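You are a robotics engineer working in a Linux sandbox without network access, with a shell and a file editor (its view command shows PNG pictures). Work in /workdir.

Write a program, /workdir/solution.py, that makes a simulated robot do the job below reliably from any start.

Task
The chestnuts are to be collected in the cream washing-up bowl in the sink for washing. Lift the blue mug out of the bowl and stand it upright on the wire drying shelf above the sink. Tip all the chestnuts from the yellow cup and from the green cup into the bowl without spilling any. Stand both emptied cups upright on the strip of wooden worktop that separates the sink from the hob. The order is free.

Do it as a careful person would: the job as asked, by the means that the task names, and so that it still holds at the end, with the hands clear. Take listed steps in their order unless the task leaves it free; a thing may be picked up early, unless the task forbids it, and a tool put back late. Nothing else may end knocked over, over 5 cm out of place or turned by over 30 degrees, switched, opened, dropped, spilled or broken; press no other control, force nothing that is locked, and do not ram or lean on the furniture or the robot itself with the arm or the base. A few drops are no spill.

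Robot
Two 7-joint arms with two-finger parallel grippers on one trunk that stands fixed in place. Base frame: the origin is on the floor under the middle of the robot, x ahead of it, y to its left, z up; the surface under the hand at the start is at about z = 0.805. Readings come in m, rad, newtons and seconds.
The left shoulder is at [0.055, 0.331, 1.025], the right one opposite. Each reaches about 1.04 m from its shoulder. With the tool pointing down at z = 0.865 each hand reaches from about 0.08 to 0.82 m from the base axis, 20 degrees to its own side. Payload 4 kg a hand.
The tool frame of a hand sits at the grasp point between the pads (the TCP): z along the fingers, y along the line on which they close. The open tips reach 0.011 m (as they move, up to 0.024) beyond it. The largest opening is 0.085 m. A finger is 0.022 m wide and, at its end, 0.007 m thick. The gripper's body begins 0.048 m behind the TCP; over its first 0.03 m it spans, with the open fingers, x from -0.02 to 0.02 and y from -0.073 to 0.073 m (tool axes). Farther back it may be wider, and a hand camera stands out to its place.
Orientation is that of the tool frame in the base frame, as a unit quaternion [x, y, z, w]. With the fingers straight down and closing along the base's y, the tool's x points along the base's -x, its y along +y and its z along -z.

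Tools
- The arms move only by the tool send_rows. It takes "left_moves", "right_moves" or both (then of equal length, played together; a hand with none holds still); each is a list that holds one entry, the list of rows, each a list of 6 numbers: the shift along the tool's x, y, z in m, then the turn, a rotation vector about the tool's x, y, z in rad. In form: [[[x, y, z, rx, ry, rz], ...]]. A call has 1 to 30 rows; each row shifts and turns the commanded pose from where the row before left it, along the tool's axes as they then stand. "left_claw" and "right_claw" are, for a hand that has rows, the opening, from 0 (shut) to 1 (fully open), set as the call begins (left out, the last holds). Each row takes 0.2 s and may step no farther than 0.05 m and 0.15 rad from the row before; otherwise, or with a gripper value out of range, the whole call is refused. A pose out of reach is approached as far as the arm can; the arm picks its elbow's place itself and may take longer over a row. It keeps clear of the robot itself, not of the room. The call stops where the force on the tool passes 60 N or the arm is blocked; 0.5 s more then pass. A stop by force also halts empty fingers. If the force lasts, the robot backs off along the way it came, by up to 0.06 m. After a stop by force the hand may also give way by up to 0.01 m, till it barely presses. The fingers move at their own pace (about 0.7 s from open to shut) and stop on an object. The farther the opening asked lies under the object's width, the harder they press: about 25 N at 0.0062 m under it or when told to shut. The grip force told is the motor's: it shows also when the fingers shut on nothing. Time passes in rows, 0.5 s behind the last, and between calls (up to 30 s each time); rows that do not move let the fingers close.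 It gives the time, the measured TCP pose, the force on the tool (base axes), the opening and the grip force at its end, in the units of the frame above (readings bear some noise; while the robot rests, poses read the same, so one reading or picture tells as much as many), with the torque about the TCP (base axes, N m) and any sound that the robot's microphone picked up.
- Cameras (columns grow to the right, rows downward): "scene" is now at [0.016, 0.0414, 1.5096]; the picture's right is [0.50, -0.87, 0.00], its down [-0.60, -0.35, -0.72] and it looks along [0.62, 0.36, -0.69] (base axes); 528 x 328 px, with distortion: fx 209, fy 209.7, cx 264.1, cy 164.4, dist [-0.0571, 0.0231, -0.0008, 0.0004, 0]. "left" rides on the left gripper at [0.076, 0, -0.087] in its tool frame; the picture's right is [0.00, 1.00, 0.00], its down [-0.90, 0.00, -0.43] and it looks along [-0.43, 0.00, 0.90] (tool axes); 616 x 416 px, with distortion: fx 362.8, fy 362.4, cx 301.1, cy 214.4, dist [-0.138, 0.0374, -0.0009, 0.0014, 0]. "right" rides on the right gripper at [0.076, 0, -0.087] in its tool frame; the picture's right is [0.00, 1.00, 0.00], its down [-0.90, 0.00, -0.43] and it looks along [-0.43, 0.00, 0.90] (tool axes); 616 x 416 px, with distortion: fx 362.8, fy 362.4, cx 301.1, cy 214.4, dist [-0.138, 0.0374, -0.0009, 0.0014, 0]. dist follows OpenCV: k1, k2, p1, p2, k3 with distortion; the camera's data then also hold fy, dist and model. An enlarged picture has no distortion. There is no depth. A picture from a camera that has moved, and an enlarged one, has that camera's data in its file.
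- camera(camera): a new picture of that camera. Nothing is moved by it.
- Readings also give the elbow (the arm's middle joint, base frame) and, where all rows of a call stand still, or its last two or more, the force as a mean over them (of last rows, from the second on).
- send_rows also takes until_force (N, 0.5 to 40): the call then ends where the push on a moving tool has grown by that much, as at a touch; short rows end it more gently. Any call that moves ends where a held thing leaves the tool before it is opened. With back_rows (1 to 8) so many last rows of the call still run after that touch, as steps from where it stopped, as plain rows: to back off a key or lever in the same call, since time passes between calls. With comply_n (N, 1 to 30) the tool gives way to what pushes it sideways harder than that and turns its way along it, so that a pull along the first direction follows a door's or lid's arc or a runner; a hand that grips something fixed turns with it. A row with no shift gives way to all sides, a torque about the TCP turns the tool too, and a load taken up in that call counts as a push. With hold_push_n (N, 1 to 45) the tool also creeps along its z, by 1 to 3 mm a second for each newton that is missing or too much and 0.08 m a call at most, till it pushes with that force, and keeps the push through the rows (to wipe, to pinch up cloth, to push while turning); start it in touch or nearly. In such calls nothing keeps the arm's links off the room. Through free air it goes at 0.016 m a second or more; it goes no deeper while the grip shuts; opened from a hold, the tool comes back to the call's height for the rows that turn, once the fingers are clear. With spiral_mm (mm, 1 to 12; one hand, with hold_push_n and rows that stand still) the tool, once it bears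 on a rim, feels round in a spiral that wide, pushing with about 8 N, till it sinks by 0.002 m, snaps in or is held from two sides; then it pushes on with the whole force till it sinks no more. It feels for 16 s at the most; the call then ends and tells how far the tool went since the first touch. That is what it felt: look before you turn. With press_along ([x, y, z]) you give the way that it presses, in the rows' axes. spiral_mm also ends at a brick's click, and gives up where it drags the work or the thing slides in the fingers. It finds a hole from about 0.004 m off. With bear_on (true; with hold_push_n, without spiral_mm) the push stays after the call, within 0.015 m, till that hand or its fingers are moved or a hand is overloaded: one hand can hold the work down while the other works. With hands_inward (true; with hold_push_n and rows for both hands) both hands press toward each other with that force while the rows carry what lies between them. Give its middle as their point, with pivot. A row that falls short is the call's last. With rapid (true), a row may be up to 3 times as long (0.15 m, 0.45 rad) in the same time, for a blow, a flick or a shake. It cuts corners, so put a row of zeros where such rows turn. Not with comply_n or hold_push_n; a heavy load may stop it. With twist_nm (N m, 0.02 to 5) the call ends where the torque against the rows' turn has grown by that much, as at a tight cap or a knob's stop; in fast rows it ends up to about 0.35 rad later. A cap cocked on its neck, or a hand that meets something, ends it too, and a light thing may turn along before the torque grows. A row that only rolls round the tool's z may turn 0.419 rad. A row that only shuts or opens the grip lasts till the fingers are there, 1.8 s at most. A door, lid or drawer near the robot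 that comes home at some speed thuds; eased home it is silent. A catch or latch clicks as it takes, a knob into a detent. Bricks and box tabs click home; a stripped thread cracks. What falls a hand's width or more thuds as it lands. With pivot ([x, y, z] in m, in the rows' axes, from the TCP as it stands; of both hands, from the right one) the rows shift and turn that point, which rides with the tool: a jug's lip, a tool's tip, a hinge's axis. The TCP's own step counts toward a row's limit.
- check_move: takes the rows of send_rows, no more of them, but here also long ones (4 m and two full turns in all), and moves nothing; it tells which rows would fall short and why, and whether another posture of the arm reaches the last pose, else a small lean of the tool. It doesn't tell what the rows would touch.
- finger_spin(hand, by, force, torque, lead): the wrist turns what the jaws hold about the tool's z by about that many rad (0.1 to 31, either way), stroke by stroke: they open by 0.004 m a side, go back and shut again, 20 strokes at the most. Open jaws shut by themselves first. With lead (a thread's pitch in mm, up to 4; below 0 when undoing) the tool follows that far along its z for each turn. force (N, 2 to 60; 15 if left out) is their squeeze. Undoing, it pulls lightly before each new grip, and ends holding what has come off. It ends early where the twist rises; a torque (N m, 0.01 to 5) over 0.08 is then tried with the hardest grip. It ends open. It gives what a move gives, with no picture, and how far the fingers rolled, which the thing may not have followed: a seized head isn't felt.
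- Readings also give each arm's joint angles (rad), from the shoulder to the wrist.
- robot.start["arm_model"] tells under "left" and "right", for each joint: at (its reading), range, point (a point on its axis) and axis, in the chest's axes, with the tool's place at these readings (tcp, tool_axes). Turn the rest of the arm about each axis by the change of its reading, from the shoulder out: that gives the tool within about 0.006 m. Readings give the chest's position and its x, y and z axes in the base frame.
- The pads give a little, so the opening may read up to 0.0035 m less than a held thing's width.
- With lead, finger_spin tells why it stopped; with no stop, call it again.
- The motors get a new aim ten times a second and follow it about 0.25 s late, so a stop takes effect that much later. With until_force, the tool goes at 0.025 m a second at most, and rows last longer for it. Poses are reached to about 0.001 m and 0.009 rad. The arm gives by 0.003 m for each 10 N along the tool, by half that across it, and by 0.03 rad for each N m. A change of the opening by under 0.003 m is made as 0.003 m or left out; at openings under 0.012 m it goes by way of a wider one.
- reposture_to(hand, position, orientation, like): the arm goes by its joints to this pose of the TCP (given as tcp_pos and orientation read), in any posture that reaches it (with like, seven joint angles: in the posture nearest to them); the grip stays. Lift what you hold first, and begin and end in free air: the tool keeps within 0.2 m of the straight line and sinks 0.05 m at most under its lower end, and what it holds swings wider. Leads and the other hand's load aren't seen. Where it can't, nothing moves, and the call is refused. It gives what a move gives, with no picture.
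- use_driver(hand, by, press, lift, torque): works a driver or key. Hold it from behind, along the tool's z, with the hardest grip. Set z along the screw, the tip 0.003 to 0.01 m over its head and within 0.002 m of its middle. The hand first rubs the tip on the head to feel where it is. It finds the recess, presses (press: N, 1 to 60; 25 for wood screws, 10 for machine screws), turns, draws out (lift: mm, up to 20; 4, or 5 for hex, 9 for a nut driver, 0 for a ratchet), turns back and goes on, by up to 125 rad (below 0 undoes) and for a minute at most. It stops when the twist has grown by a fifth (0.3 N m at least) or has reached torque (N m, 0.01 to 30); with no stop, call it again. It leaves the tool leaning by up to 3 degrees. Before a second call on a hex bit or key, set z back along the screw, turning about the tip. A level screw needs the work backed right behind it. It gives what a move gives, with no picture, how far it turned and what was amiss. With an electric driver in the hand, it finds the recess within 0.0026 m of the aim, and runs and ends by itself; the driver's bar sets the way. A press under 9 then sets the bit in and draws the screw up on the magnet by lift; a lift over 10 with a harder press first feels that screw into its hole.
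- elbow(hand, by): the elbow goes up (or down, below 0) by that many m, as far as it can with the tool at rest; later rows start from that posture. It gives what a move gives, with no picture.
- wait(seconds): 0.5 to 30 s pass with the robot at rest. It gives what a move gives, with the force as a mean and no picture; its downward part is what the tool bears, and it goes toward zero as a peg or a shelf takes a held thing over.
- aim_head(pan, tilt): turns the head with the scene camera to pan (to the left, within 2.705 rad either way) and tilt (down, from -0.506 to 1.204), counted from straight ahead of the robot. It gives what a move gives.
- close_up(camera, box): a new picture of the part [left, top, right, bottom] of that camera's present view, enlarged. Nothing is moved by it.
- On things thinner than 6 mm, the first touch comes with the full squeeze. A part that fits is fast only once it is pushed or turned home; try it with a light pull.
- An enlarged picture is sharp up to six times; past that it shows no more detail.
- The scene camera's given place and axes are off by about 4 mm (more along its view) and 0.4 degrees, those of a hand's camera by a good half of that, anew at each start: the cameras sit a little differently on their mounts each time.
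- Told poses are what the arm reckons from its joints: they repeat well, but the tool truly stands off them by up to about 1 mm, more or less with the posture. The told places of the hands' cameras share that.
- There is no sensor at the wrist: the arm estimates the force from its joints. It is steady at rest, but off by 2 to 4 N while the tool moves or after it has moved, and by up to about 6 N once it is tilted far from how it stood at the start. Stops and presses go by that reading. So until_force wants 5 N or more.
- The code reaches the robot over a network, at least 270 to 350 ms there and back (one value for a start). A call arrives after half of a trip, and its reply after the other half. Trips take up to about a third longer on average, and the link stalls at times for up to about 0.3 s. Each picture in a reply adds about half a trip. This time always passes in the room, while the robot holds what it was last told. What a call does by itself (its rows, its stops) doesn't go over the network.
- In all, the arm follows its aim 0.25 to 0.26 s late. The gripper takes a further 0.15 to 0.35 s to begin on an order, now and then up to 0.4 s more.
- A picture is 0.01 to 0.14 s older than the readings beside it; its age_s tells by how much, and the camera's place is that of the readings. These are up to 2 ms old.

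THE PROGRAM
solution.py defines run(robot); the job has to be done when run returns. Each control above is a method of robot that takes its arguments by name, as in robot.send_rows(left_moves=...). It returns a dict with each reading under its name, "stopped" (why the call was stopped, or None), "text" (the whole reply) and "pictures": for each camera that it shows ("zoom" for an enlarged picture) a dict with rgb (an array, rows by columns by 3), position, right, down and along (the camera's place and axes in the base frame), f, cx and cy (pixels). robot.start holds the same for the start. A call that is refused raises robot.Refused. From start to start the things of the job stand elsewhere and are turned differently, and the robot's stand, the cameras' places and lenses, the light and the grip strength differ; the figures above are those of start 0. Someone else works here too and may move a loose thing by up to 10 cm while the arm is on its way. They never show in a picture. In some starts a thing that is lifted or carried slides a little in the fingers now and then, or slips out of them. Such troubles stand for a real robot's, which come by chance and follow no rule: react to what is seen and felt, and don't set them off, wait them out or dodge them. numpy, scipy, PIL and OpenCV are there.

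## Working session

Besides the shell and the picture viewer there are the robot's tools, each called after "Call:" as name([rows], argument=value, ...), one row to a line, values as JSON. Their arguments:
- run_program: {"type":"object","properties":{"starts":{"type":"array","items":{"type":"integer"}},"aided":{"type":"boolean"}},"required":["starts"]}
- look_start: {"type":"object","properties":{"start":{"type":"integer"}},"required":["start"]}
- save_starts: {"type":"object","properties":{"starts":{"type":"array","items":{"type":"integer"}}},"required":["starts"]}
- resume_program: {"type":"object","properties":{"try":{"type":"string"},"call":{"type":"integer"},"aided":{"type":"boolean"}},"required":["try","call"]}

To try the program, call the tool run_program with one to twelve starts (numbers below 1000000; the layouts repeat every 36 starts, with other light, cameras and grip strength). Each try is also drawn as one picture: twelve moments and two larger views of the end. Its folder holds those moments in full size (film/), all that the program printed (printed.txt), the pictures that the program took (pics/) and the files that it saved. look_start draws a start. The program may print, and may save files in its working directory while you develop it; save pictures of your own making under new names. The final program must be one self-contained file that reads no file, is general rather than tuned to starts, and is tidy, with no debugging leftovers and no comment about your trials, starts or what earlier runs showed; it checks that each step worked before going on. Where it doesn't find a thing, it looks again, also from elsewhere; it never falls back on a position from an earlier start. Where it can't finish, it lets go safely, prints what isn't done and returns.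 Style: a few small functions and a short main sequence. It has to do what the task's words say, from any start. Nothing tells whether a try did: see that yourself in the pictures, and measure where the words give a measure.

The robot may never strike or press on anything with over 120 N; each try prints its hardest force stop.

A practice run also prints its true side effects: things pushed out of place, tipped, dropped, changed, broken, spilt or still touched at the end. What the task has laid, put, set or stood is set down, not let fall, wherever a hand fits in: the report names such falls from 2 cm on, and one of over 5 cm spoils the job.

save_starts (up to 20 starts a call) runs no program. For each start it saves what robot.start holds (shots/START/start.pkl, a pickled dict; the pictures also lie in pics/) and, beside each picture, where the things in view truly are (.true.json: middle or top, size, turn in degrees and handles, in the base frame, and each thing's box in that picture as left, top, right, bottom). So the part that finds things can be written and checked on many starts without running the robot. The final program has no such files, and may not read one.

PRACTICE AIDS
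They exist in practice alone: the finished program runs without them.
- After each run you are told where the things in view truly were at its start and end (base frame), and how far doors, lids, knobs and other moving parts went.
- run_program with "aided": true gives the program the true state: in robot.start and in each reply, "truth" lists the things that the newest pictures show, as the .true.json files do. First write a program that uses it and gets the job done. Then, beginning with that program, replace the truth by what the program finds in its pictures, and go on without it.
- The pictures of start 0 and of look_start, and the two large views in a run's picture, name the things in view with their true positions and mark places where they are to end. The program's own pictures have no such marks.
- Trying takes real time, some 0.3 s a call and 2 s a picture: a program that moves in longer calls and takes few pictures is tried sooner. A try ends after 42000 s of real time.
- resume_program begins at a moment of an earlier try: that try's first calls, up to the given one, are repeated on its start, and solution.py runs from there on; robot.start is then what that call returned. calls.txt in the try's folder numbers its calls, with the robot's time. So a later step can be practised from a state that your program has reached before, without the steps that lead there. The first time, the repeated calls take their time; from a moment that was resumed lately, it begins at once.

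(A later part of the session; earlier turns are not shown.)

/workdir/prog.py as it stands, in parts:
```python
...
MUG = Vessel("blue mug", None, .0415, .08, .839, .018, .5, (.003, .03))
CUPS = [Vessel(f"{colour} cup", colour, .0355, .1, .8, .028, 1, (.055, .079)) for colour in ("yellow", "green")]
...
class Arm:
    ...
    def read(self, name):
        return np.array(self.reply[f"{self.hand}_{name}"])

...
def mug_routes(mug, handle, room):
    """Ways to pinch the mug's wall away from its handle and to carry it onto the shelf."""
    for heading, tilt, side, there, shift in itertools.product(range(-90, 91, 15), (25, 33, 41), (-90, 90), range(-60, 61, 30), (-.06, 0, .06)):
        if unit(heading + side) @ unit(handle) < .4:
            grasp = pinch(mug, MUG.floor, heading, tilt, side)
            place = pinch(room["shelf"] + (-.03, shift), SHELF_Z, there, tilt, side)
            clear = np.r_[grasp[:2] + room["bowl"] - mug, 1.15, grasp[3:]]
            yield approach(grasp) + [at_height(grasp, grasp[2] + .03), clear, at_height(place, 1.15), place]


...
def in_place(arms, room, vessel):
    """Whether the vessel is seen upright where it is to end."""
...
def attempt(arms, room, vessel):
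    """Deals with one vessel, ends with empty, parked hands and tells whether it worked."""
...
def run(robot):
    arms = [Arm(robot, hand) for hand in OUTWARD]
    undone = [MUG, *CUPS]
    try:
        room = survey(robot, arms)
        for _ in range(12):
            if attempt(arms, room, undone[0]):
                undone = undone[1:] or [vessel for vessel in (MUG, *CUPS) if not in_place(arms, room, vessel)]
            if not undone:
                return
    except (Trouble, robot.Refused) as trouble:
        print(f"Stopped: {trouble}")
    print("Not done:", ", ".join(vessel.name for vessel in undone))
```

```bash
cd /workdir && cat devwrap.py && cat tv.py && cat stats.py && cat slips.py && cat sheet.py && cat t9.py && ls
```

```text
# ---- development recorder
import pickle as _pickle, sys as _sys
np.set_printoptions(precision=3, suppress=True, linewidth=220)
_trace=[]
_print=print
def debug(*a):
    _trace.append('      '+_sys._getframe(2).f_code.co_name+' '+' '.join(map(str,a)))
def print(*a, **k):
    _trace.append('!! '+' '.join(map(str,a))); _print(*[str(x)[:150] for x in a])
def _where():
    f=_sys._getframe(2); names=[]
    while f and f.f_code.co_name!='run':
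        if f.f_code.co_name not in('look','send','move','go','<genexpr>','first_sight','pictures','persist','<lambda>'): names.append(f.f_code.co_name)
        f=f.f_back
    return '/'.join(names[::-1])
class _Rec:
    def __init__(s, r): s._r=r; s.start=r.start; s.Refused=r.Refused; s.log=[]; s.n=0; s.last=r.start
    def __getattr__(s, name):
        f=getattr(s._r,name)
        def call(**kw):
            out=f(**kw); s.n+=1; tag=_where()
            if 'clock' in out: s.last=out
            for c,p in (out.get('pictures') or {}).items():
                s.log.append(dict(n=s.n,cam=c,pic=p,truth=out.get('truth'),tag=tag,state={k:v for k,v in s.last.items() if k not in('pictures','text','truth','arm_model')}))
                _trace.append(f"  #{s.n} pic {c} {tag}")
            if name in('send_rows','reposture_to'):
                h=kw.get('hand') or ('left' if 'left_moves' in kw else 'right')
                extra={k:v for k,v in out.items() if not k.startswith(('left','right','chest','head','text','clock','stopped','truth','pictures'))}
                _trace.append(f"  #{s.n} {out['clock']} {tag.split('/')[-1]} {h[0]} {np.array(out[h+'_tcp_pos'])} w{out[h+'_grip_width']} g{out[h+'_gripper_force']} F{out[h+'_wrist_force']} q{np.array(out[h+'_joint angles']).round(2)} {(out['stopped'] or '')[:200]} {extra or ''}")
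            return out
        return call
_run=run
def run(robot):
    r=_Rec(robot)
    try: _run(r)
    finally:
        _pickle.dump(r.log,open('log.pkl','wb')); open('trace.txt','w').write('\n'.join(_trace)+'\n')
import pickle,glob,sys,json,re,numpy as np
def debug(*a): pass
exec(open('/workdir/prog.py').read())
from plan0 import layout as _layout
layout=lambda i:_layout(i%36)
np.set_printoptions(precision=3,suppress=True,linewidth=220)
def top(pic,c,half,z,step,im=None):
    v=sample(pic,pic['rgb'] if im is None else im,c+grid(half,step),z)
    if v.ndim==2: v=np.dstack([v]*3)
    return np.ascontiguousarray(np.uint8(v[::-1,::-1].clip(0,255)))
def tile(ims,cols,out='tmp/a.png',g=.7):
    ims=[np.uint8(255*(i/255.)**g) for i in ims]
    while len(ims)%cols: ims.append(ims[0]*0)
    cv2.imwrite(out,np.vstack([np.hstack(ims[i:i+cols]) for i in range(0,len(ims),cols)])[:,:,::-1])
def logs(pat):
    for d in sorted(glob.glob('runs/'+pat)):
        try: yield d,int(d.split('start')[1]),pickle.load(open(d+'/log.pkl','rb'))
        except FileNotFoundError: pass
exec(open('/workdir/tv.py').read())
np.set_printoptions(precision=0,suppress=True,linewidth=220)
ims=[]
for d,i,L in logs(sys.argv[1]):
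    B,c=layout(i); T=open(d+'/trace.txt').read()
    pk=lambda n:[(np.array(list(map(float,m[0].split()))),float(m[1]),float(m[2])) for m in re.findall(n+r' peak \[(.*?)\] (\S+) (\S+)',T)]
    sh=pk('find_shelf')[-1]; st=pk('find_strip')[0]; rims=pk('find_rim')
    sc=[[float(x) for x in re.findall(r'score (\S+) min (\S+)',l)[0]] for l in T.splitlines() if ' score ' in l]
    plans=[];prev=False
    for l in T.splitlines():
        m=re.search(r'(left|right) \d+ score (\S+) min (\S+)',l)
        if m:
            v=(float(m[2]),m[1][0],float(m[3]))
            if prev: plans[-1]=max(plans[-1],v)
            else: plans.append(v)
        prev=bool(m)
    print(i,'shelf',(sh[0]-B-(.23,-.035))*1e3,sh[1],'strip',(st[0]-B-(-.02,-.31))*1e3,st[1],'bowl',[p[1] for p in pk('find_bowl')],'rim min',min(p[1] for p in rims if p[2]>.5),min(p[1] for p in rims if p[2]<.5),'brown',re.findall(r'brown (\S+)',T),'plan',' '.join(f'{p[1]}{p[2]:.1f}' for p in plans),'ref',T.count('refused'),'!!',T.count('!!'))
    h=[e for e in L if e['cam']=='zoom'][-1]; ims.append(top(h['pic'],B+(0,-.12),.3,.86,.002)[30:270])
tile(ims,6)
import sys,pickle,numpy as np
from scipy.spatial.transform import Rotation as Rot
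np.set_printoptions(precision=0,suppress=True,linewidth=220)
for d in sys.argv[1:]:
    L=pickle.load(open(d+'/log.pkl','rb')); msg=d[5:]+': '; ref=None
    for e in L:
        if e['cam'] not in('left','right') or not e['truth']: continue
        h=e['cam']; s=e['state']
        if s[h+'_gripper_force']<5: ref=None; continue
        p=np.array(s[h+'_tcp_pos']); R=Rot.from_quat(s[h+'_orientation'])
        c=[t for t in e['truth'] if t['name'] in('plastic cup','enamel mug') and np.linalg.norm(t['centre']-p)<0.09]
        if not c: msg+=f" [{e['n']} gone]"; continue
        t=c[0]; rel=R.inv().apply(t['centre']-p)*1000
        if ref is None: ref=rel; msg+=f"\n   {t['name'][:3]} w{s[h+'_grip_width']} g{s[h+'_gripper_force']} rel{rel}"
        elif np.linalg.norm(rel-ref)>2.5 or ('pour ' not in e['tag'] and t['tilt']>2): msg+=f" [{e['n']} {rel-ref} t{t['tilt']} w{s[h+'_grip_width']}]"
    print(msg)
import sys,pickle,cv2,numpy as np,re
def sheet(items,out,cols=5,w=370,g=0.7):
    ims=[]
    for rgb,txt in items:
        h=int(w*416/616); im=np.zeros((h,w,3),np.uint8); s=min(w/rgb.shape[1],h/rgb.shape[0]); r=cv2.resize(rgb[:,:,::-1],None,fx=s,fy=s,interpolation=cv2.INTER_AREA)[:h,:w]
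        im[:r.shape[0],:r.shape[1]]=(255*(r/255.)**g); cv2.putText(im,txt,(3,14),0,0.45,(0,255,255),1); ims.append(im)
    while len(ims)%cols: ims.append(ims[0]*0)
    cv2.imwrite(out,np.vstack([np.hstack(ims[i:i+cols]) for i in range(0,len(ims),cols)]))
if __name__=='__main__':
    L=pickle.load(open(sys.argv[1]+'/log.pkl','rb')); pat=sys.argv[2] if len(sys.argv)>2 else '.'
    cols=int(sys.argv[3]) if len(sys.argv)>3 else 5
    sheet([(e['pic']['rgb'],t) for e in L for t in [f"{e['n']} {e['cam']} {e['tag']}"] if re.search(pat,t)],'tmp/a.png',cols,int(sys.argv[4]) if len(sys.argv)>4 else 300)
exec(open('/workdir/tv.py').read())
import time
from multiprocessing import Pool
class R:
    def __init__(s,i): s.start=pickle.load(open(f'shots/{i}/start.pkl','rb'))
last={}
def debug(*a): last[a[0]]=a
def one(k):
    rng=np.random.default_rng(k); i=k%36; B,cups=layout(i); r=R(i); arms=[Arm(r,h) for h in OUTWARD]
    for a in arms: a.reply={a.hand+'_joint angles':PARKED[a.hand]}
    room=dict(bowl=B,shelf=B+(.23,-.035),strip=B+(-.02,-.31),rims={})
    def best(routes):
        last.clear(); routes=np.array(list(routes)); p=max((a.rate(routes,room,False) for a in arms),key=lambda p:p[0])
        return p[0],last.get(p[1].hand,[0]*8)[5],p[1].hand[0]
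    while True:
        d=unit(rng.uniform(0,360))*rng.uniform(.04,.1)
        if abs(d[0])<.065 and abs(d[1])<.085: break
    h=-90+rng.uniform(-40,40); t0=time.time()
    m=best(mug_routes(B+d,h,room)); out=f'{i} mug {d.round(2)} h{h:.0f} {m[0]:.1f} {m[1]:.1f}{m[2]}'; bad=m[1]<.3
    room['rims'][MUG]=np.r_[room['shelf']+(-.03,0),1.118]
    for j in range(2):
        while True:
            c=cups[j]+unit(rng.uniform(0,360))*rng.uniform(.04,.1); e=c-B
            if e[1]<-.257 and -.225<e[0]<.24 and length(c-cups[1-j])>.08: break
        room['rims'][CUPS[0]]=np.r_[cups[1-j],.9]
        m=best(cup_routes(c,CUPS[0],room)); out+=f' | cup {e.round(2)} other {(cups[1-j]-c).round(2)} {m[0]:.1f} {m[1]:.1f}{m[2]}'; bad|=m[1]<.3
    return bad,out+f' {time.time()-t0:.0f}s'
if __name__=='__main__':
    res=Pool(4).map(one,range(108))
    print(sum(b for b,_ in res)); print('\n'.join(o for b,o in res if b))
aided_main.py
camlib.py
devwrap.py
explore_head.py
kin.py
motion.py
old
pics
plan0.py
prog.py
runs
sheet.py
shots
slips.py
solution.py
start0
stats.py
t1.py
t2.py
t3.py
t4.py
t5.py
t6.py
t7.py
t8.py
t9.py
tmp
tr.py
tv.py
vision.py
vt.py
```

```bash
cd /workdir && python - <<'E'
s=open('prog.py').read()
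old=s[s.index("        for _ in range(12):\n            if attempt"):s.index("    except (Trouble, robot.Refused) as trouble:")]
new='''        for _ in range(12):
            vessel = undone[0]
            if attempt(arms, room, vessel):
                undone = undone[1:] or [each for each in (MUG, *CUPS) if not in_place(arms, room, each)]
            elif vessel is not MUG:
                undone.reverse()
            if not undone:
                return
'''
s=s.replace(old,new)
s=s.replace("range(-90, 91, 15), (25, 33, 41), (-90, 90)","range(-90, 91, 15), (17, 25, 33, 41), (-90, 90)")
open('prog.py','w').write(s)
E
cat prog.py devwrap.py > solution.py; python -c "import ast;ast.parse(open('/workdir/solution.py').read())"; nproc
```

```text
2
```

Call:
run_program(starts=[86,88,93,95,98,73,78,82,100,101,77,72], aided=true)

```text
start 86: the program ran to its end; ended at 307 s after 154 calls; force stops 0; side effects: none; picture: runs/010_start86/film.png
truly, at the start (base frame, m): enamel mug middle [0.67, 0.175, 0.879], turned -90.0 degrees; drying shelf top [0.9, 0.155, 1.038], turned -90.0 degrees; plastic cup middle [0.628, -0.099, 0.85], turned 120.0 degrees; washing up bowl middle [0.67, 0.19, 0.903], turned -90.0 degrees; plastic cup middle [0.756, -0.151, 0.85], turned 74.0 degrees; dish cloth middle [0.523, 0.176, 0.931], its own corners [[0.518, 0.274, 0.883], [0.515, 0.085, 0.874], [0.532, 0.079, 0.909], [0.527, 0.265, 0.9]], 15% lying open
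truly, at the end (base frame, m): enamel mug middle [0.904, 0.211, 1.078], turned -13.0 degrees; drying shelf top [0.9, 0.155, 1.038], turned -90.0 degrees; plastic cup middle [0.577, -0.116, 0.85], turned 130.0 degrees; washing up bowl middle [0.67, 0.19, 0.903], turned -90.0 degrees; plastic cup middle [0.758, -0.115, 0.85], turned 82.0 degrees; brass tap spout middle [0.534, 0.68, 1.133], turned to 3.0 degrees (shut -15.0, open 45.0); brass tap cold handle middle [0.598, 0.774, 0.997], turned to 0.0 degrees (shut 0.0, open 120.0)
truly, parts that move: brass tap spout turns from -15 (shut) to 45 (open) degrees: 3 at the start, 3 to 3 on the way, 3 at the end; brass tap hot handle turns from 0 (shut) to 120 (open) degrees: 0 at the start, 0 to 0 on the way, 0 at the end; brass tap cold handle turns from 0 (shut) to 120 (open) degrees: 0 at the start, 0 to 0 on the way, 0 at the end; sink rail drying shelf turns from 0 (shut) to 88 (open) degrees: -0 at the start, -0 to -0 on the way, -0 at the end; sink rail drying rack slides from -30 (shut) to 0 (open) mm: 0 at the start, 0 to 0 on the way, -0 at the end; sink rail grater hook slides from -10 (shut) to 10 (open) mm: 0 at the start, 0 to 0 on the way, 0 at the end; sink rail caddy slides from -90 (shut) to 40 (open) mm: -0 at the start, -0 to -0 on the way, -0 at the end; pan rail first hook slides from -40 (shut) to 40 (open) mm: 0 at the start, 0 to 0 on the way, 0 at the end

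start 88: the program ran to its end; ended at 601 s after 333 calls; force stops 0; side effects: plastic beaker tipped; picture: runs/010_start88/film.png
truly, at the start (base frame, m): enamel mug middle [0.67, 0.075, 0.879], turned -90.0 degrees; drying shelf top [0.9, 0.055, 1.038], turned -90.0 degrees; plastic cup middle [0.489, -0.241, 0.85], turned 150.0 degrees; washing up bowl middle [0.67, 0.09, 0.903], turned -90.0 degrees; worktop next to the sink top [0.65, -0.22, 0.8], turned -90.0 degrees; plastic cup middle [0.762, -0.219, 0.85], turned -71.0 degrees; dish cloth middle [0.523, 0.076, 0.931], its own corners [[0.518, 0.174, 0.883], [0.515, -0.015, 0.874], [0.532, -0.021, 0.909], [0.527, 0.165, 0.9]], 15% lying open
truly, at the end (base frame, m): enamel mug middle [0.882, 0.109, 1.078], turned -35.0 degrees; drying shelf top [0.9, 0.055, 1.038], turned -90.0 degrees; plastic cup middle [0.523, -0.223, 0.85], turned 127.0 degrees; washing up bowl middle [0.67, 0.09, 0.903], turned -90.0 degrees; worktop next to the sink top [0.65, -0.22, 0.8], turned -90.0 degrees; plastic cup middle [0.999, -0.273, 0.835], turned -161.0 degrees
truly, parts that move: brass tap spout turns from -15 (shut) to 45 (open) degrees: 3 at the start, 3 to 3 on the way, 3 at the end; brass tap hot handle turns from 0 (shut) to 120 (open) degrees: 0 at the start, 0 to 0 on the way, 0 at the end; brass tap cold handle turns from 0 (shut) to 120 (open) degrees: 0 at the start, 0 to 0 on the way, 0 at the end; kettle lid turns from 0 (shut) to 82 (open) degrees: -0 at the start, -0 to -0 on the way, -0 at the end; sink rail drying shelf turns from 0 (shut) to 88 (open) degrees: -0 at the start, -0 to -0 on the way, -0 at the end; sink rail drying rack slides from -30 (shut) to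 0 (open) mm: 0 at the start, 0 to 0 on the way, -0 at the end; sink rail grater hook slides from -10 (shut) to 10 (open) mm: 0 at the start, 0 to 0 on the way, 0 at the end; sink rail caddy slides from -90 (shut) to 40 (open) mm: -0 at the start, -0 to -0 on the way, -0 at the end
green cup: it slipped out of the fingers
green cup: the green cup is not to be seen
green cup: the green cup is not to be seen
green cup: the green cup is not to be seen
green cup: the green cup is not to be seen
green cup: the green cup is not to be seen
green cup: the green cup is not to be seen
green cup: the green cup is not to be seen
green cup: the green cup is not to be seen
green cup: the green cup is not to be seen
Not done: green cup

start 93: the program ran to its end; ended at 299 s after 154 calls; force stops 0; side effects: none; picture: runs/010_start93/film.png
truly, at the start (base frame, m): enamel mug middle [0.67, 0.175, 0.879], turned -90.0 degrees; drying shelf top [0.9, 0.155, 1.038], turned -90.0 degrees; plastic cup middle [0.506, -0.11, 0.85], turned 35.0 degrees; washing up bowl middle [0.67, 0.19, 0.903], turned -90.0 degrees; worktop next to the sink top [0.65, -0.12, 0.8], turned -90.0 degrees; plastic cup middle [0.745, -0.071, 0.85], turned -70.0 degrees; dish cloth middle [0.523, 0.176, 0.931], its own corners [[0.518, 0.274, 0.883], [0.515, 0.085, 0.874], [0.532, 0.079, 0.909], [0.527, 0.265, 0.9]], 15% lying open
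truly, at the end (base frame, m): enamel mug middle [0.882, 0.205, 1.078], turned -50.0 degrees; drying shelf top [0.9, 0.155, 1.038], turned -90.0 degrees; plastic cup middle [0.513, -0.125, 0.85], turned 36.0 degrees; washing up bowl middle [0.67, 0.19, 0.903], turned -90.0 degrees; worktop next to the sink top [0.65, -0.12, 0.8], turned -90.0 degrees; plastic cup middle [0.692, -0.127, 0.85], turned -85.0 degrees
truly, parts that move: brass tap spout turns from -15 (shut) to 45 (open) degrees: 3 at the start, 3 to 3 on the way, 3 at the end; brass tap hot handle turns from 0 (shut) to 120 (open) degrees: 0 at the start, 0 to 0 on the way, 0 at the end; brass tap cold handle turns from 0 (shut) to 120 (open) degrees: 0 at the start, 0 to 0 on the way, 0 at the end; sink rail drying shelf turns from 0 (shut) to 88 (open) degrees: -0 at the start, -0 to -0 on the way, -0 at the end; sink rail drying rack slides from -30 (shut) to 0 (open) mm: 0 at the start, 0 to 0 on the way, -0 at the end; sink rail grater hook slides from -10 (shut) to 10 (open) mm: 0 at the start, 0 to 0 on the way, 0 at the end; sink rail caddy slides from -90 (shut) to 40 (open) mm: -0 at the start, -0 to -0 on the way, -0 at the end; pan rail first hook slides from -40 (shut) to 40 (open) mm: 0 at the start, 0 to 0 on the way, 0 at the end

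start 95: the program ran to its end; ended at 307 s after 154 calls; force stops 0; side effects: none; picture: runs/010_start95/film.png
truly, at the start (base frame, m): enamel mug middle [0.67, 0.175, 0.879], turned -90.0 degrees; drying shelf top [0.9, 0.155, 1.038], turned -90.0 degrees; plastic cup middle [0.584, -0.07, 0.85], turned 160.0 degrees; washing up bowl middle [0.67, 0.19, 0.903], turned -90.0 degrees; worktop next to the sink top [0.65, -0.12, 0.8], turned -90.0 degrees; plastic cup middle [0.826, -0.105, 0.85], turned 142.0 degrees; dish cloth middle [0.523, 0.176, 0.931], its own corners [[0.518, 0.274, 0.883], [0.515, 0.085, 0.874], [0.532, 0.079, 0.909], [0.527, 0.265, 0.9]], 15% lying open
truly, at the end (base frame, m): enamel mug middle [0.884, 0.207, 1.078], turned -50.0 degrees; drying shelf top [0.9, 0.155, 1.038], turned -90.0 degrees; plastic cup middle [0.514, -0.114, 0.85], turned 162.0 degrees; washing up bowl middle [0.67, 0.19, 0.903], turned -90.0 degrees; worktop next to the sink top [0.65, -0.12, 0.8], turned -90.0 degrees; plastic cup middle [0.7, -0.095, 0.85], turned 153.0 degrees; brass tap spout middle [0.534, 0.68, 1.133], turned to 3.0 degrees (shut -15.0, open 45.0); brass tap cold handle middle [0.598, 0.774, 0.997], turned to 0.0 degrees (shut 0.0, open 120.0)
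truly, parts that move: brass tap spout turns from -15 (shut) to 45 (open) degrees: 3 at the start, 3 to 3 on the way, 3 at the end; brass tap hot handle turns from 0 (shut) to 120 (open) degrees: 0 at the start, 0 to 0 on the way, 0 at the end; brass tap cold handle turns from 0 (shut) to 120 (open) degrees: 0 at the start, 0 to 0 on the way, 0 at the end; sink rail drying shelf turns from 0 (shut) to 88 (open) degrees: -0 at the start, -0 to -0 on the way, -0 at the end; sink rail drying rack slides from -30 (shut) to 0 (open) mm: 0 at the start, 0 to 0 on the way, -0 at the end; sink rail grater hook slides from -10 (shut) to 10 (open) mm: 0 at the start, 0 to 0 on the way, 0 at the end; sink rail caddy slides from -90 (shut) to 40 (open) mm: -0 at the start, -0 to -0 on the way, -0 at the end; pan rail first hook slides from -40 (shut) to 40 (open) mm: 0 at the start, 0 to 0 on the way, 0 at the end

start 98: the program ran to its end; ended at 314 s after 154 calls; force stops 0; side effects: none; picture: runs/010_start98/film.png
truly, at the start (base frame, m): enamel mug middle [0.67, 0.125, 0.879], turned -90.0 degrees; drying shelf top [0.9, 0.105, 1.038], turned -90.0 degrees; plastic cup middle [0.468, -0.226, 0.85], turned -6.0 degrees; washing up bowl middle [0.67, 0.14, 0.903], turned -90.0 degrees; worktop next to the sink top [0.65, -0.17, 0.8], turned -90.0 degrees; plastic cup middle [0.846, -0.212, 0.85], turned 94.0 degrees; dish cloth middle [0.523, 0.126, 0.931], its own corners [[0.518, 0.224, 0.883], [0.515, 0.035, 0.874], [0.532, 0.029, 0.909], [0.527, 0.215, 0.9]], 15% lying open
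truly, at the end (base frame, m): enamel mug middle [0.883, 0.156, 1.078], turned -48.0 degrees; drying shelf top [0.9, 0.105, 1.038], turned -90.0 degrees; plastic cup middle [0.514, -0.164, 0.85], turned -8.0 degrees; washing up bowl middle [0.67, 0.14, 0.903], turned -90.0 degrees; worktop next to the sink top [0.65, -0.17, 0.8], turned -90.0 degrees; plastic cup middle [0.725, -0.166, 0.85], turned 110.0 degrees; brass tap spout middle [0.534, 0.63, 1.133], turned to 3.0 degrees (shut -15.0, open 45.0)
truly, parts that move: brass tap spout turns from -15 (shut) to 45 (open) degrees: 3 at the start, 3 to 3 on the way, 3 at the end; brass tap hot handle turns from 0 (shut) to 120 (open) degrees: 0 at the start, 0 to 0 on the way, 0 at the end; brass tap cold handle turns from 0 (shut) to 120 (open) degrees: 0 at the start, 0 to 0 on the way, 0 at the end; kettle lid turns from 0 (shut) to 82 (open) degrees: -0 at the start, -0 to -0 on the way, -0 at the end; sink rail drying shelf turns from 0 (shut) to 88 (open) degrees: -0 at the start, -0 to -0 on the way, -0 at the end; sink rail drying rack slides from -30 (shut) to 0 (open) mm: 0 at the start, 0 to 0 on the way, -0 at the end; sink rail grater hook slides from -10 (shut) to 10 (open) mm: 0 at the start, 0 to 0 on the way, 0 at the end; sink rail caddy slides from -90 (shut) to 40 (open) mm: -0 at the start, -0 to -0 on the way, -0 at the end

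start 73: the program ran to its end; ended at 635 s after 357 calls; force stops 0; side effects: plastic beaker tipped; picture: runs/010_start73/film.png
truly, at the start (base frame, m): enamel mug middle [0.62, 0.125, 0.879], turned -90.0 degrees; plastic cup middle [0.441, -0.166, 0.85], turned -117.0 degrees; washing up bowl middle [0.62, 0.14, 0.903], turned -90.0 degrees; worktop next to the sink top [0.6, -0.17, 0.8], turned -90.0 degrees; plastic cup middle [0.591, -0.21, 0.85], turned 88.0 degrees; dish cloth middle [0.473, 0.126, 0.931], its own corners [[0.468, 0.224, 0.883], [0.465, 0.035, 0.874], [0.482, 0.029, 0.909], [0.477, 0.215, 0.9]], 15% lying open
truly, at the end (base frame, m): enamel mug middle [0.832, 0.161, 1.078], turned -51.0 degrees; drying shelf top [0.85, 0.105, 1.038], turned -90.0 degrees; plastic cup middle [0.748, -0.166, 0.85], turned -131.0 degrees; washing up bowl middle [0.62, 0.14, 0.903], turned -90.0 degrees; worktop next to the sink top [0.6, -0.17, 0.8], turned -90.0 degrees; plastic cup middle [0.663, -0.153, 0.833], turned 135.0 degrees
truly, parts that move: brass tap spout turns from -15 (shut) to 45 (open) degrees: 3 at the start, 3 to 3 on the way, 3 at the end; brass tap hot handle turns from 0 (shut) to 120 (open) degrees: 0 at the start, 0 to 0 on the way, 0 at the end; kettle lid turns from 0 (shut) to 82 (open) degrees: -0 at the start, -0 to -0 on the way, -0 at the end; brass tap cold handle turns from 0 (shut) to 120 (open) degrees: 0 at the start, 0 to 0 on the way, 0 at the end; sink rail drying shelf turns from 0 (shut) to 88 (open) degrees: -0 at the start, -0 to -0 on the way, -0 at the end; sink rail drying rack slides from -30 (shut) to 0 (open) mm: 0 at the start, 0 to 0 on the way, -0 at the end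; sink rail grater hook slides from -10 (shut) to 10 (open) mm: 0 at the start, 0 to 0 on the way, 0 at the end; sink rail caddy slides from -90 (shut) to 40 (open) mm: -0 at the start, -0 to -0 on the way, -0 at the end
green cup: the green cup is not to be seen
green cup: the green cup is not to be seen
green cup: the green cup is not to be seen
green cup: the green cup is not to be seen
green cup: the green cup is not to be seen
green cup: the green cup is not to be seen
green cup: the green cup is not to be seen
green cup: the green cup is not to be seen
green cup: the green cup is not to be seen
Not done: green cup

start 78: the program ran to its end; ended at 307 s after 154 calls; force stops 0; side effects: none; picture: runs/010_start78/film.png
truly, at the start (base frame, m): enamel mug middle [0.62, 0.125, 0.879], turned -90.0 degrees; drying shelf top [0.85, 0.105, 1.038], turned -90.0 degrees; plastic cup middle [0.58, -0.176, 0.85], turned 21.0 degrees; washing up bowl middle [0.62, 0.14, 0.903], turned -90.0 degrees; plastic cup middle [0.7, -0.186, 0.85], turned -66.0 degrees; dish cloth middle [0.472, 0.126, 0.931], its own corners [[0.468, 0.225, 0.883], [0.465, 0.035, 0.874], [0.482, 0.029, 0.909], [0.477, 0.215, 0.9]], 15% lying open
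truly, at the end (base frame, m): enamel mug middle [0.837, 0.163, 1.078], turned -36.0 degrees; drying shelf top [0.85, 0.105, 1.038], turned -90.0 degrees; plastic cup middle [0.53, -0.173, 0.85], turned 32.0 degrees; washing up bowl middle [0.62, 0.14, 0.903], turned -90.0 degrees; plastic cup middle [0.709, -0.172, 0.85], turned -68.0 degrees
truly, parts that move: brass tap spout turns from -15 (shut) to 45 (open) degrees: 3 at the start, 3 to 3 on the way, 3 at the end; brass tap cold handle turns from 0 (shut) to 120 (open) degrees: 0 at the start, 0 to 0 on the way, 0 at the end; brass tap hot handle turns from 0 (shut) to 120 (open) degrees: 0 at the start, 0 to 0 on the way, 0 at the end; kettle lid turns from 0 (shut) to 82 (open) degrees: -0 at the start, -0 to -0 on the way, -0 at the end; sink rail drying shelf turns from 0 (shut) to 88 (open) degrees: -0 at the start, -0 to -0 on the way, -0 at the end; sink rail drying rack slides from -30 (shut) to 0 (open) mm: 0 at the start, 0 to 0 on the way, -0 at the end; sink rail caddy slides from -90 (shut) to 40 (open) mm: -0 at the start, -0 to -0 on the way, -0 at the end; sink rail grater hook slides from -10 (shut) to 10 (open) mm: 0 at the start, 0 to 0 on the way, 0 at the end

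start 82: the program ran to its end; ended at 611 s after 334 calls; force stops 0; side effects: plastic beaker tipped; picture: runs/010_start82/film.png
truly, at the start (base frame, m): enamel mug middle [0.62, 0.075, 0.879], turned -90.0 degrees; plastic cup middle [0.413, -0.26, 0.85], turned -60.0 degrees; washing up bowl middle [0.62, 0.09, 0.903], turned -90.0 degrees; worktop next to the sink top [0.6, -0.22, 0.8], turned -90.0 degrees; plastic cup middle [0.639, -0.221, 0.85], turned 136.0 degrees; dish cloth middle [0.473, 0.076, 0.931], its own corners [[0.468, 0.174, 0.883], [0.465, -0.015, 0.874], [0.482, -0.021, 0.909], [0.477, 0.165, 0.9]], 15% lying open
truly, at the end (base frame, m): enamel mug middle [0.835, 0.111, 1.078], turned -31.0 degrees; drying shelf top [0.85, 0.055, 1.038], turned -90.0 degrees; plastic cup middle [0.478, -0.222, 0.85], turned -64.0 degrees; washing up bowl middle [0.62, 0.09, 0.903], turned -90.0 degrees; worktop next to the sink top [0.6, -0.22, 0.8], turned -90.0 degrees; plastic cup middle [0.957, -0.209, 0.832], turned -153.0 degrees
truly, parts that move: brass tap spout turns from -15 (shut) to 45 (open) degrees: 3 at the start, 3 to 3 on the way, 3 at the end; brass tap hot handle turns from 0 (shut) to 120 (open) degrees: 0 at the start, 0 to 0 on the way, 0 at the end; kettle lid turns from 0 (shut) to 82 (open) degrees: -0 at the start, -0 to -0 on the way, -0 at the end; brass tap cold handle turns from 0 (shut) to 120 (open) degrees: 0 at the start, 0 to 0 on the way, 0 at the end; sink rail drying shelf turns from 0 (shut) to 88 (open) degrees: -0 at the start, -0 to -0 on the way, -0 at the end; sink rail drying rack slides from -30 (shut) to 0 (open) mm: 0 at the start, 0 to 0 on the way, -0 at the end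; sink rail grater hook slides from -10 (shut) to 10 (open) mm: 0 at the start, 0 to 0 on the way, 0 at the end; sink rail caddy slides from -90 (shut) to 40 (open) mm: -0 at the start, -0 to -0 on the way, -0 at the end
green cup: stopped in row 7 (right hand): the held thing left the tool; the commanded pose is now the measured one
green cup: the green cup is not to be seen
green cup: the green cup is not to be seen
green cup: the green cup is not to be seen
green cup: the green cup is not to be seen
green cup: the green cup is not to be seen
green cup: the green cup is not to be seen
green cup: the green cup is not to be seen
green cup: the green cup is not to be seen
green cup: the green cup is not to be seen
Not done: green cup

start 100: the program ran to its end; ended at 308 s after 155 calls; force stops 0; side effects: none; picture: runs/010_start100/film.png
truly, at the start (base frame, m): enamel mug middle [0.62, 0.075, 0.879], turned -90.0 degrees; drying shelf top [0.85, 0.055, 1.038], turned -90.0 degrees; plastic cup middle [0.42, -0.233, 0.85], turned -168.0 degrees; washing up bowl middle [0.62, 0.09, 0.903], turned -90.0 degrees; worktop next to the sink top [0.6, -0.22, 0.8], turned -90.0 degrees; plastic cup middle [0.63, -0.269, 0.85], turned -157.0 degrees; dish cloth middle [0.472, 0.076, 0.931], its own corners [[0.468, 0.175, 0.883], [0.465, -0.015, 0.874], [0.482, -0.021, 0.909], [0.477, 0.165, 0.9]], 15% lying open; sink rail drying shelf middle [0.835, 0.055, 1.036], turned to -0.0 degrees (shut 0.0, open 88.0)
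truly, at the end (base frame, m): enamel mug middle [0.829, 0.113, 1.078], turned -37.0 degrees; drying shelf top [0.85, 0.055, 1.038], turned -90.0 degrees; plastic cup middle [0.469, -0.164, 0.852], turned -168.0 degrees; washing up bowl middle [0.62, 0.09, 0.903], turned -90.0 degrees; worktop next to the sink top [0.6, -0.22, 0.8], turned -90.0 degrees; plastic cup middle [0.646, -0.164, 0.852], turned -137.0 degrees
truly, parts that move: sink rail drying shelf turns from 0 (shut) to 88 (open) degrees: -0 at the start, -0 to -0 on the way, -0 at the end; brass tap spout turns from -15 (shut) to 45 (open) degrees: 3 at the start, 3 to 3 on the way, 3 at the end; brass tap hot handle turns from 0 (shut) to 120 (open) degrees: 0 at the start, 0 to 0 on the way, 0 at the end; kettle lid turns from 0 (shut) to 82 (open) degrees: -0 at the start, -0 to -0 on the way, -0 at the end; brass tap cold handle turns from 0 (shut) to 120 (open) degrees: 0 at the start, 0 to 0 on the way, 0 at the end; sink rail drying rack slides from -30 (shut) to 0 (open) mm: 0 at the start, 0 to 0 on the way, -0 at the end; sink rail grater hook slides from -10 (shut) to 10 (open) mm: 0 at the start, 0 to 0 on the way, 0 at the end; sink rail caddy slides from -90 (shut) to 40 (open) mm: -0 at the start, -0 to -0 on the way, -0 at the end

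start 101: the program ran to its end; ended at 317 s after 154 calls; force stops 0; side effects: none; picture: runs/010_start101/film.png
truly, at the start (base frame, m): enamel mug middle [0.62, 0.075, 0.879], turned -90.0 degrees; drying shelf top [0.85, 0.055, 1.038], turned -90.0 degrees; plastic cup middle [0.542, -0.257, 0.85], turned -81.0 degrees; washing up bowl middle [0.62, 0.09, 0.903], turned -90.0 degrees; worktop next to the sink top [0.6, -0.22, 0.8], turned -90.0 degrees; plastic cup middle [0.738, -0.266, 0.85], turned 59.0 degrees; dish cloth middle [0.473, 0.076, 0.931], its own corners [[0.468, 0.174, 0.883], [0.465, -0.015, 0.874], [0.482, -0.021, 0.909], [0.477, 0.165, 0.9]], 15% lying open
truly, at the end (base frame, m): enamel mug middle [0.83, 0.108, 1.078], turned -41.0 degrees; drying shelf top [0.85, 0.055, 1.038], turned -90.0 degrees; plastic cup middle [0.473, -0.221, 0.85], turned -66.0 degrees; washing up bowl middle [0.62, 0.09, 0.903], turned -90.0 degrees; worktop next to the sink top [0.6, -0.22, 0.8], turned -90.0 degrees; plastic cup middle [0.684, -0.22, 0.85], turned 74.0 degrees
truly, parts that move: brass tap spout turns from -15 (shut) to 45 (open) degrees: 3 at the start, 3 to 3 on the way, 3 at the end; brass tap hot handle turns from 0 (shut) to 120 (open) degrees: 0 at the start, 0 to 0 on the way, 0 at the end; brass tap cold handle turns from 0 (shut) to 120 (open) degrees: 0 at the start, 0 to 0 on the way, 0 at the end; kettle lid turns from 0 (shut) to 82 (open) degrees: -0 at the start, -0 to -0 on the way, -0 at the end; sink rail drying shelf turns from 0 (shut) to 88 (open) degrees: -0 at the start, -0 to -0 on the way, -0 at the end; sink rail drying rack slides from -30 (shut) to 0 (open) mm: 0 at the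 start, 0 to 0 on the way, -0 at the end; sink rail caddy slides from -90 (shut) to 40 (open) mm: -0 at the start, -0 to -0 on the way, -0 at the end; sink rail grater hook slides from -10 (shut) to 10 (open) mm: 0 at the start, 0 to 0 on the way, 0 at the end

start 77: the program ran to its end; ended at 309 s after 154 calls; force stops 0; side effects: none; picture: runs/010_start77/film.png
truly, at the start (base frame, m): enamel mug middle [0.57, 0.125, 0.879], turned -90.0 degrees; drying shelf top [0.8, 0.105, 1.038], turned -90.0 degrees; plastic cup middle [0.395, -0.153, 0.85], turned 116.0 degrees; washing up bowl middle [0.57, 0.14, 0.903], turned -90.0 degrees; worktop next to the sink top [0.55, -0.17, 0.8], turned -90.0 degrees; plastic cup middle [0.565, -0.162, 0.85], turned 121.0 degrees; dish cloth middle [0.423, 0.126, 0.931], its own corners [[0.418, 0.224, 0.883], [0.415, 0.035, 0.874], [0.432, 0.029, 0.909], [0.427, 0.215, 0.9]], 15% lying open
truly, at the end (base frame, m): enamel mug middle [0.792, 0.164, 1.078], turned -14.0 degrees; drying shelf top [0.8, 0.105, 1.038], turned -90.0 degrees; plastic cup middle [0.433, -0.175, 0.85], turned 99.0 degrees; washing up bowl middle [0.57, 0.14, 0.903], turned -90.0 degrees; worktop next to the sink top [0.55, -0.17, 0.8], turned -90.0 degrees; plastic cup middle [0.643, -0.174, 0.85], turned 91.0 degrees
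truly, parts that move: brass tap spout turns from -15 (shut) to 45 (open) degrees: 3 at the start, 3 to 3 on the way, 3 at the end; brass tap hot handle turns from 0 (shut) to 120 (open) degrees: 0 at the start, 0 to 0 on the way, 0 at the end; brass tap cold handle turns from 0 (shut) to 120 (open) degrees: 0 at the start, 0 to 0 on the way, 0 at the end; kettle lid turns from 0 (shut) to 82 (open) degrees: -0 at the start, -0 to -0 on the way, -0 at the end; sink rail drying shelf turns from 0 (shut) to 88 (open) degrees: -0 at the start, -0 to -0 on the way, -0 at the end; sink rail drying rack slides from -30 (shut) to 0 (open) mm: 0 at the start, 0 to 0 on the way, -0 at the end; sink rail grater hook slides from -10 (shut) to 10 (open) mm: 0 at the start, 0 to 0 on the way, 0 at the end; sink rail caddy slides from -90 (shut) to 40 (open) mm: -0 at the start, -0 to -0 on the way, -0 at the end

start 72: the program ran to its end; ended at 313 s after 154 calls; force stops 0; side effects: none; picture: runs/010_start72/film.png
truly, at the start (base frame, m): enamel mug middle [0.47, 0.475, 0.879], turned -90.0 degrees; drying shelf top [0.7, 0.455, 1.038], turned -90.0 degrees; plastic cup middle [0.286, 0.221, 0.85], turned -2.0 degrees; washing up bowl middle [0.47, 0.49, 0.903], turned -90.0 degrees; worktop next to the sink top [0.45, 0.18, 0.8], turned -90.0 degrees; plastic cup middle [0.415, 0.157, 0.85], turned -3.0 degrees; dish cloth middle [0.323, 0.476, 0.931], its own corners [[0.318, 0.574, 0.883], [0.315, 0.385, 0.874], [0.332, 0.379, 0.909], [0.327, 0.565, 0.9]], 15% lying open; sink rail drying shelf middle [0.685, 0.455, 1.036], turned to -0.0 degrees (shut 0.0, open 88.0); pan rail first hook middle [0.809, 0.082, 1.279], slid to 0.0 (shut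 -0.04, open 0.04)
truly, at the end (base frame, m): enamel mug middle [0.684, 0.395, 1.078], turned -11.0 degrees; drying shelf top [0.7, 0.455, 1.038], turned -90.0 degrees; plastic cup middle [0.587, 0.177, 0.85], turned -2.0 degrees; washing up bowl middle [0.47, 0.49, 0.903], turned -90.0 degrees; plastic cup middle [0.377, 0.177, 0.85], turned -19.0 degrees; nook window handle middle [0.487, -0.808, 1.439], turned to 0.0 degrees (shut 0.0, open 90.0); brass tap spout middle [0.334, 0.98, 1.133], turned to 3.0 degrees (shut -15.0, open 45.0); shutter crank middle [0.617, -0.811, 1.554], turned to -0.0 degrees (shut 0.0, open 2880.0); pan rail fourth hook middle [0.807, -0.535, 1.29], slid to -0.0 (shut -0.04, open 0.04); whisk middle [0.534, -0.63, 0.937], turned -90.0 degrees; wooden spatula middle [0.561, -0.649, 0.961], turned -90.0 degrees; serving spoon middle [0.642, -0.647, 0.967], turned -90.0 degrees; bowl scraper middle [0.588, -0.646, 0.957], turned -90.0 degrees; nylon spatula middle [0.615, -0.653, 0.973], turned -90.0 degrees; salt grinder head middle [0.475, -0.685, 0.914], turned to -0.0 degrees (shut 0.0, open 360.0); pepper grinder head middle [0.425, -0.728, 0.914], turned to -0.0 degrees (shut 0.0, open 360.0)
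truly, parts that move: sink rail drying shelf turns from 0 (shut) to 88 (open) degrees: -0 at the start, -0 to -0 on the way, -0 at the end; pan rail first hook slides from -40 (shut) to 40 (open) mm: 0 at the start, 0 to 0 on the way, 0 at the end; brass tap spout turns from -15 (shut) to 45 (open) degrees: 3 at the start, 3 to 3 on the way, 3 at the end; sink rail drying rack slides from -30 (shut) to 0 (open) mm: 0 at the start, 0 to 0 on the way, -0 at the end; sink rail grater hook slides from -10 (shut) to 10 (open) mm: 0 at the start, 0 to 0 on the way, 0 at the end; sink rail caddy slides from -90 (shut) to 40 (open) mm: -0 at the start, -0 to -0 on the way, -0 at the end; pan rail second hook slides from -40 (shut) to 40 (open) mm: -0 at the start, -0 to -0 on the way, -0 at the end; nook window handle turns from 0 (shut) to 90 (open) degrees: 0 at the start, 0 to 0 on the way, 0 at the end
```

```bash
cd /workdir && python slips.py runs/010_start88 runs/010_start73 runs/010_start82; for s in 88 82; do echo == $s; n=$(grep -n '!!' runs/010_start$s/trace.txt | head -1 | cut -d: -f1); sed -n "$((n-32)),$((n))p" runs/010_start$s/trace.txt | grep -v ' pic ' | cut -c1-260; done
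```

```text
010_start88: 
   ena w0.0148 g40.9 rel[-9. 42. 22.] [31 [ 0.  0. -0.] t3 w0.0148] [33 [ 1. -0.  2.] t4 w0.014]
   pla w0.0708 g41.0 rel[-21.   0.  10.] [72 [ 7. -1. -0.] t129 w0.0692] [76 [5. 0. 1.] t0 w0.0692] [77 [5. 0. 1.] t0 w0.0692] [81 [ 9.  1. -1.] t2 w0.0683] [83 [ 9. -0. -1.] t2 w0.0683]
   pla w0.07 g40.3 rel[-20.   1.  10.] [122 [ 3. -2.  0.] t129 w0.07] [126 [ 3. -0. -1.] t0 w0.0692] [127 [ 3. -0. -1.] t0 w0.0692]
010_start73: 
   ena w0.0148 g26.4 rel[-12.  45.  21.] [31 [1. 0. 0.] t3 w0.0145]
   pla w0.0696 g26.8 rel[-17.  -0.  14.] [72 [ 2.  1. -1.] t130 w0.0687] [76 [ 3. -0. -1.] t2 w0.0687] [77 [ 3. -0. -1.] t2 w0.0687] [81 [ 3.  1. -1.] t2 w0.0687] [83 [ 3.  1. -3.] t2 w0.0687]
   pla w0.0696 g26.7 rel[-18.  -1.  13.] [119 [ 2.  1. -2.] t2 w0.0693] [122 [ 2.  1. -2.] t130 w0.0693] [126 [ 6.  0. -3.] t3 w0.0684] [127 [ 6.  1. -3.] t3 w0.0684] [131 [ 6.  1. -3.] t3 w0.0684] [133 [ 6.  1. -4.] t3 w0.0684]
010_start82: 
   ena w0.0148 g32.8 rel[-9. 42. 23.] [31 [2. 0. 2.] t5 w0.0137] [33 [1. 0. 2.] t5 w0.0137]
   pla w0.0699 g32.7 rel[-18.  -0.  15.] [69 [ 4. -0. -3.] t3 w0.0688] [72 [13.  1. -5.] t132 w0.0672] [76 [14.  1. -6.] t4 w0.0672] [77 [14.  1. -6.] t4 w0.0672] [81 [13.  1. -5.] t4 w0.0672] [83 [14. -0. -5.] t4 w0.0672]
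   pla w0.0705 g31.1 rel[-17.   0.  12.] [122 [ 0. -0.  2.] t130 w0.0696] [126 [0. 0. 3.] t1 w0.0696] [127 [0. 0. 3.] t1 w0.0696]
== 88
      find_rim peak [ 0.764 -0.215] 0.88 0.55
  #109 229.1 pick_up r [ 0.764 -0.216  0.872] w0.0848 g0.1 F[1.5, -3.1, 1.9] q[-0.67  1.32 -1.14  1.3   0.21  0.53  1.23]  
      find_rim peak [ 0.765 -0.215] 0.69 0.4
  #111 231.7 grip r [ 0.765 -0.215  0.872] w0.07 g40.2 F[2.1, -2.8, 3.3] q[-0.66  1.31 -1.13  1.3   0.21  0.53  1.22]  
  #112 233.7 carry r [ 0.764 -0.224  0.973] w0.07 g40.3 F[1.5, -1.7, -2.5] q[-0.68  1.16 -1.18  1.23  0.15  0.69  1.15]  
  #114 236.7 carry r [ 0.65  -0.224  1.081] w0.07 g40.0 F[1.6, -1.7, -1.7] q[-0.93  0.89 -1.34  1.54  0.04  0.68  1.04]  
      find_bowl peak [0.673 0.091] 0.69 0.47
      find_rim peak [0.871 0.121] 0.77 0.55
      find_rim peak [ 0.528 -0.22 ] 0.7 0.55
      <genexpr> right 28 score 1.69 min 1.91 [0.658, 0.111, 1.06, 90.0, 77.836, 155.0] [0.658, 0.111, 1.06, 90.0, 77.836, 155.0]
  #118 243.9 carry r [0.66  0.111 1.079] w0.07 g40.2 F[0.6, -0.7, -2.0] q[-0.06  1.08 -1.18  0.88  0.13  1.    1.06]  
  #120 251.3 carry r [0.659 0.111 1.068] w0.07 g39.1 F[1.4, -0.8, -1.9] q[-0.13  1.09 -1.01  1.04 -0.38  0.85 -0.16]  
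  #121 255.9 carry r [0.658 0.112 1.061] w0.07 g38.7 F[1.4, 0.1, -0.9] q[-0.14  1.12 -0.92  1.11 -0.7   0.85 -0.92]  
  #124 265.1 carry r [0.658 0.111 1.073] w0.0692 g37.2 F[0.3, -2.0, -0.6] q[-0.12  1.09 -1.09  0.99 -0.17  0.88  0.26]  
  #125 269.8 carry r [0.658 0.112 1.08 ] w0.0692 g37.1 F[1.0, -0.5, -0.4] q[-0.06  1.08 -1.19  0.87  0.13  1.    1.07]  
      pour brown 0.0
      find_bowl peak [0.676 0.097] 0.51 0.47
      find_rim peak [0.871 0.121] 0.54 0.55
      find_rim peak [ 0.528 -0.22 ] 0.67 0.55
      <genexpr> right 40 score 2.34 min 3.07 [0.732, -0.224, 0.975, 60.0, 57.227, 0.0] [0.694, -0.29, 1.13, 60.0, 57.227, 0.0]
  #130 277.4 carry r [ 0.651 -0.225  1.08 ] w0.0697 g0.1 F[0.7, -2.2, -1.1] q[-0.93  0.89 -1.34  1.54  0.04  0.67  1.05]  
!! green cup: it slipped out of the fingers
== 82
      find_rim peak [ 0.64  -0.223] 0.9 0.55
  #109 229.2 pick_up r [ 0.641 -0.222  0.872] w0.0852 g0.1 F[2.2, -2.0, 1.3] q[-0.11  0.92  0.28  1.55 -1.32  1.31  2.42]  
      find_rim peak [ 0.64  -0.223] 0.71 0.4
  #111 231.9 grip r [ 0.641 -0.222  0.872] w0.0709 g32.4 F[1.8, -0.3, 0.5] q[-0.11  0.92  0.28  1.55 -1.32  1.3   2.42]  
  #112 234.0 carry r [ 0.641 -0.23   0.974] w0.0705 g31.1 F[1.1, -0.8, -0.7] q[-0.1   0.76  0.32  1.48 -1.24  1.41  2.22]  
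  #114 236.6 carry r [ 0.602 -0.225  1.081] w0.0705 g31.5 F[1.9, 0.2, -0.8] q[-0.1   0.54  0.32  1.5  -1.15  1.48  2.04]  
      find_bowl peak [0.628 0.097] 0.7 0.47
      find_rim peak [0.827 0.127] 0.82 0.55
      find_rim peak [ 0.485 -0.216] 0.78 0.55
      <genexpr> right 28 score 1.83 min 2.08 [0.617, 0.116, 1.06, 70.0, 77.913, 155.0] [0.617, 0.116, 1.06, 70.0, 77.913, 155.0]
  #118 243.8 carry r [0.619 0.115 1.079] w0.0696 g28.8 F[1.0, -1.2, -0.2] q[ 0.55  0.57  0.23  1.44 -1.3   0.82  1.63]  
  #120 251.1 carry r [0.618 0.116 1.068] w0.0696 g28.5 F[2.6, -0.4, 0.3] q[ 0.43  0.61  0.11  1.63 -1.75  0.86  0.5 ]  
  #121 256.0 carry r [0.617 0.116 1.06 ] w0.0696 g28.2 F[1.9, -0.2, 0.3] q[ 0.32  0.68 -0.04  1.7  -1.95  0.93 -0.27]  
  #124 265.1 carry r [0.617 0.116 1.073] w0.0696 g28.4 F[0.7, -0.7, 0.5] q[ 0.49  0.59  0.18  1.57 -1.61  0.83  0.94]  
  #125 269.8 carry r [0.618 0.116 1.08 ] w0.0696 g28.1 F[0.5, -1.6, 0.7] q[ 0.55  0.57  0.24  1.45 -1.32  0.82  1.65]  
      pour brown 0.0
      find_bowl peak [0.628 0.094] 0.53 0.47
      find_rim peak [0.826 0.127] 0.64 0.55
      find_rim peak [ 0.485 -0.214] 0.82 0.55
      <genexpr> right 43 score 2.31 min 2.83 [0.688, -0.225, 0.975, 60.0, 57.294, 0.0] [0.65, -0.291, 1.13, 60.0, 57.294, 0.0]
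  #130 277.2 carry r [ 0.602 -0.225  1.08 ] w0.0696 g28.0 F[0.4, -0.1, 1.3] q[ 0.    0.41  0.41  1.74 -1.27  1.25  2.02]  
  #132 279.9 carry r [ 0.688 -0.226  0.977] w0.0283 g1.5 F[0.6, -0.2, 1.3] q[-0.04  0.71  0.34  1.58 -1.42  1.19  2.15] stopped in row 7 (right hand): the held thing left the tool; the commanded pose is now the measured one {'heard': 'thud'}
!! green cup: stopped in row 7 (right hand): the held thing left the tool; the commanded pose is now the measured one
```

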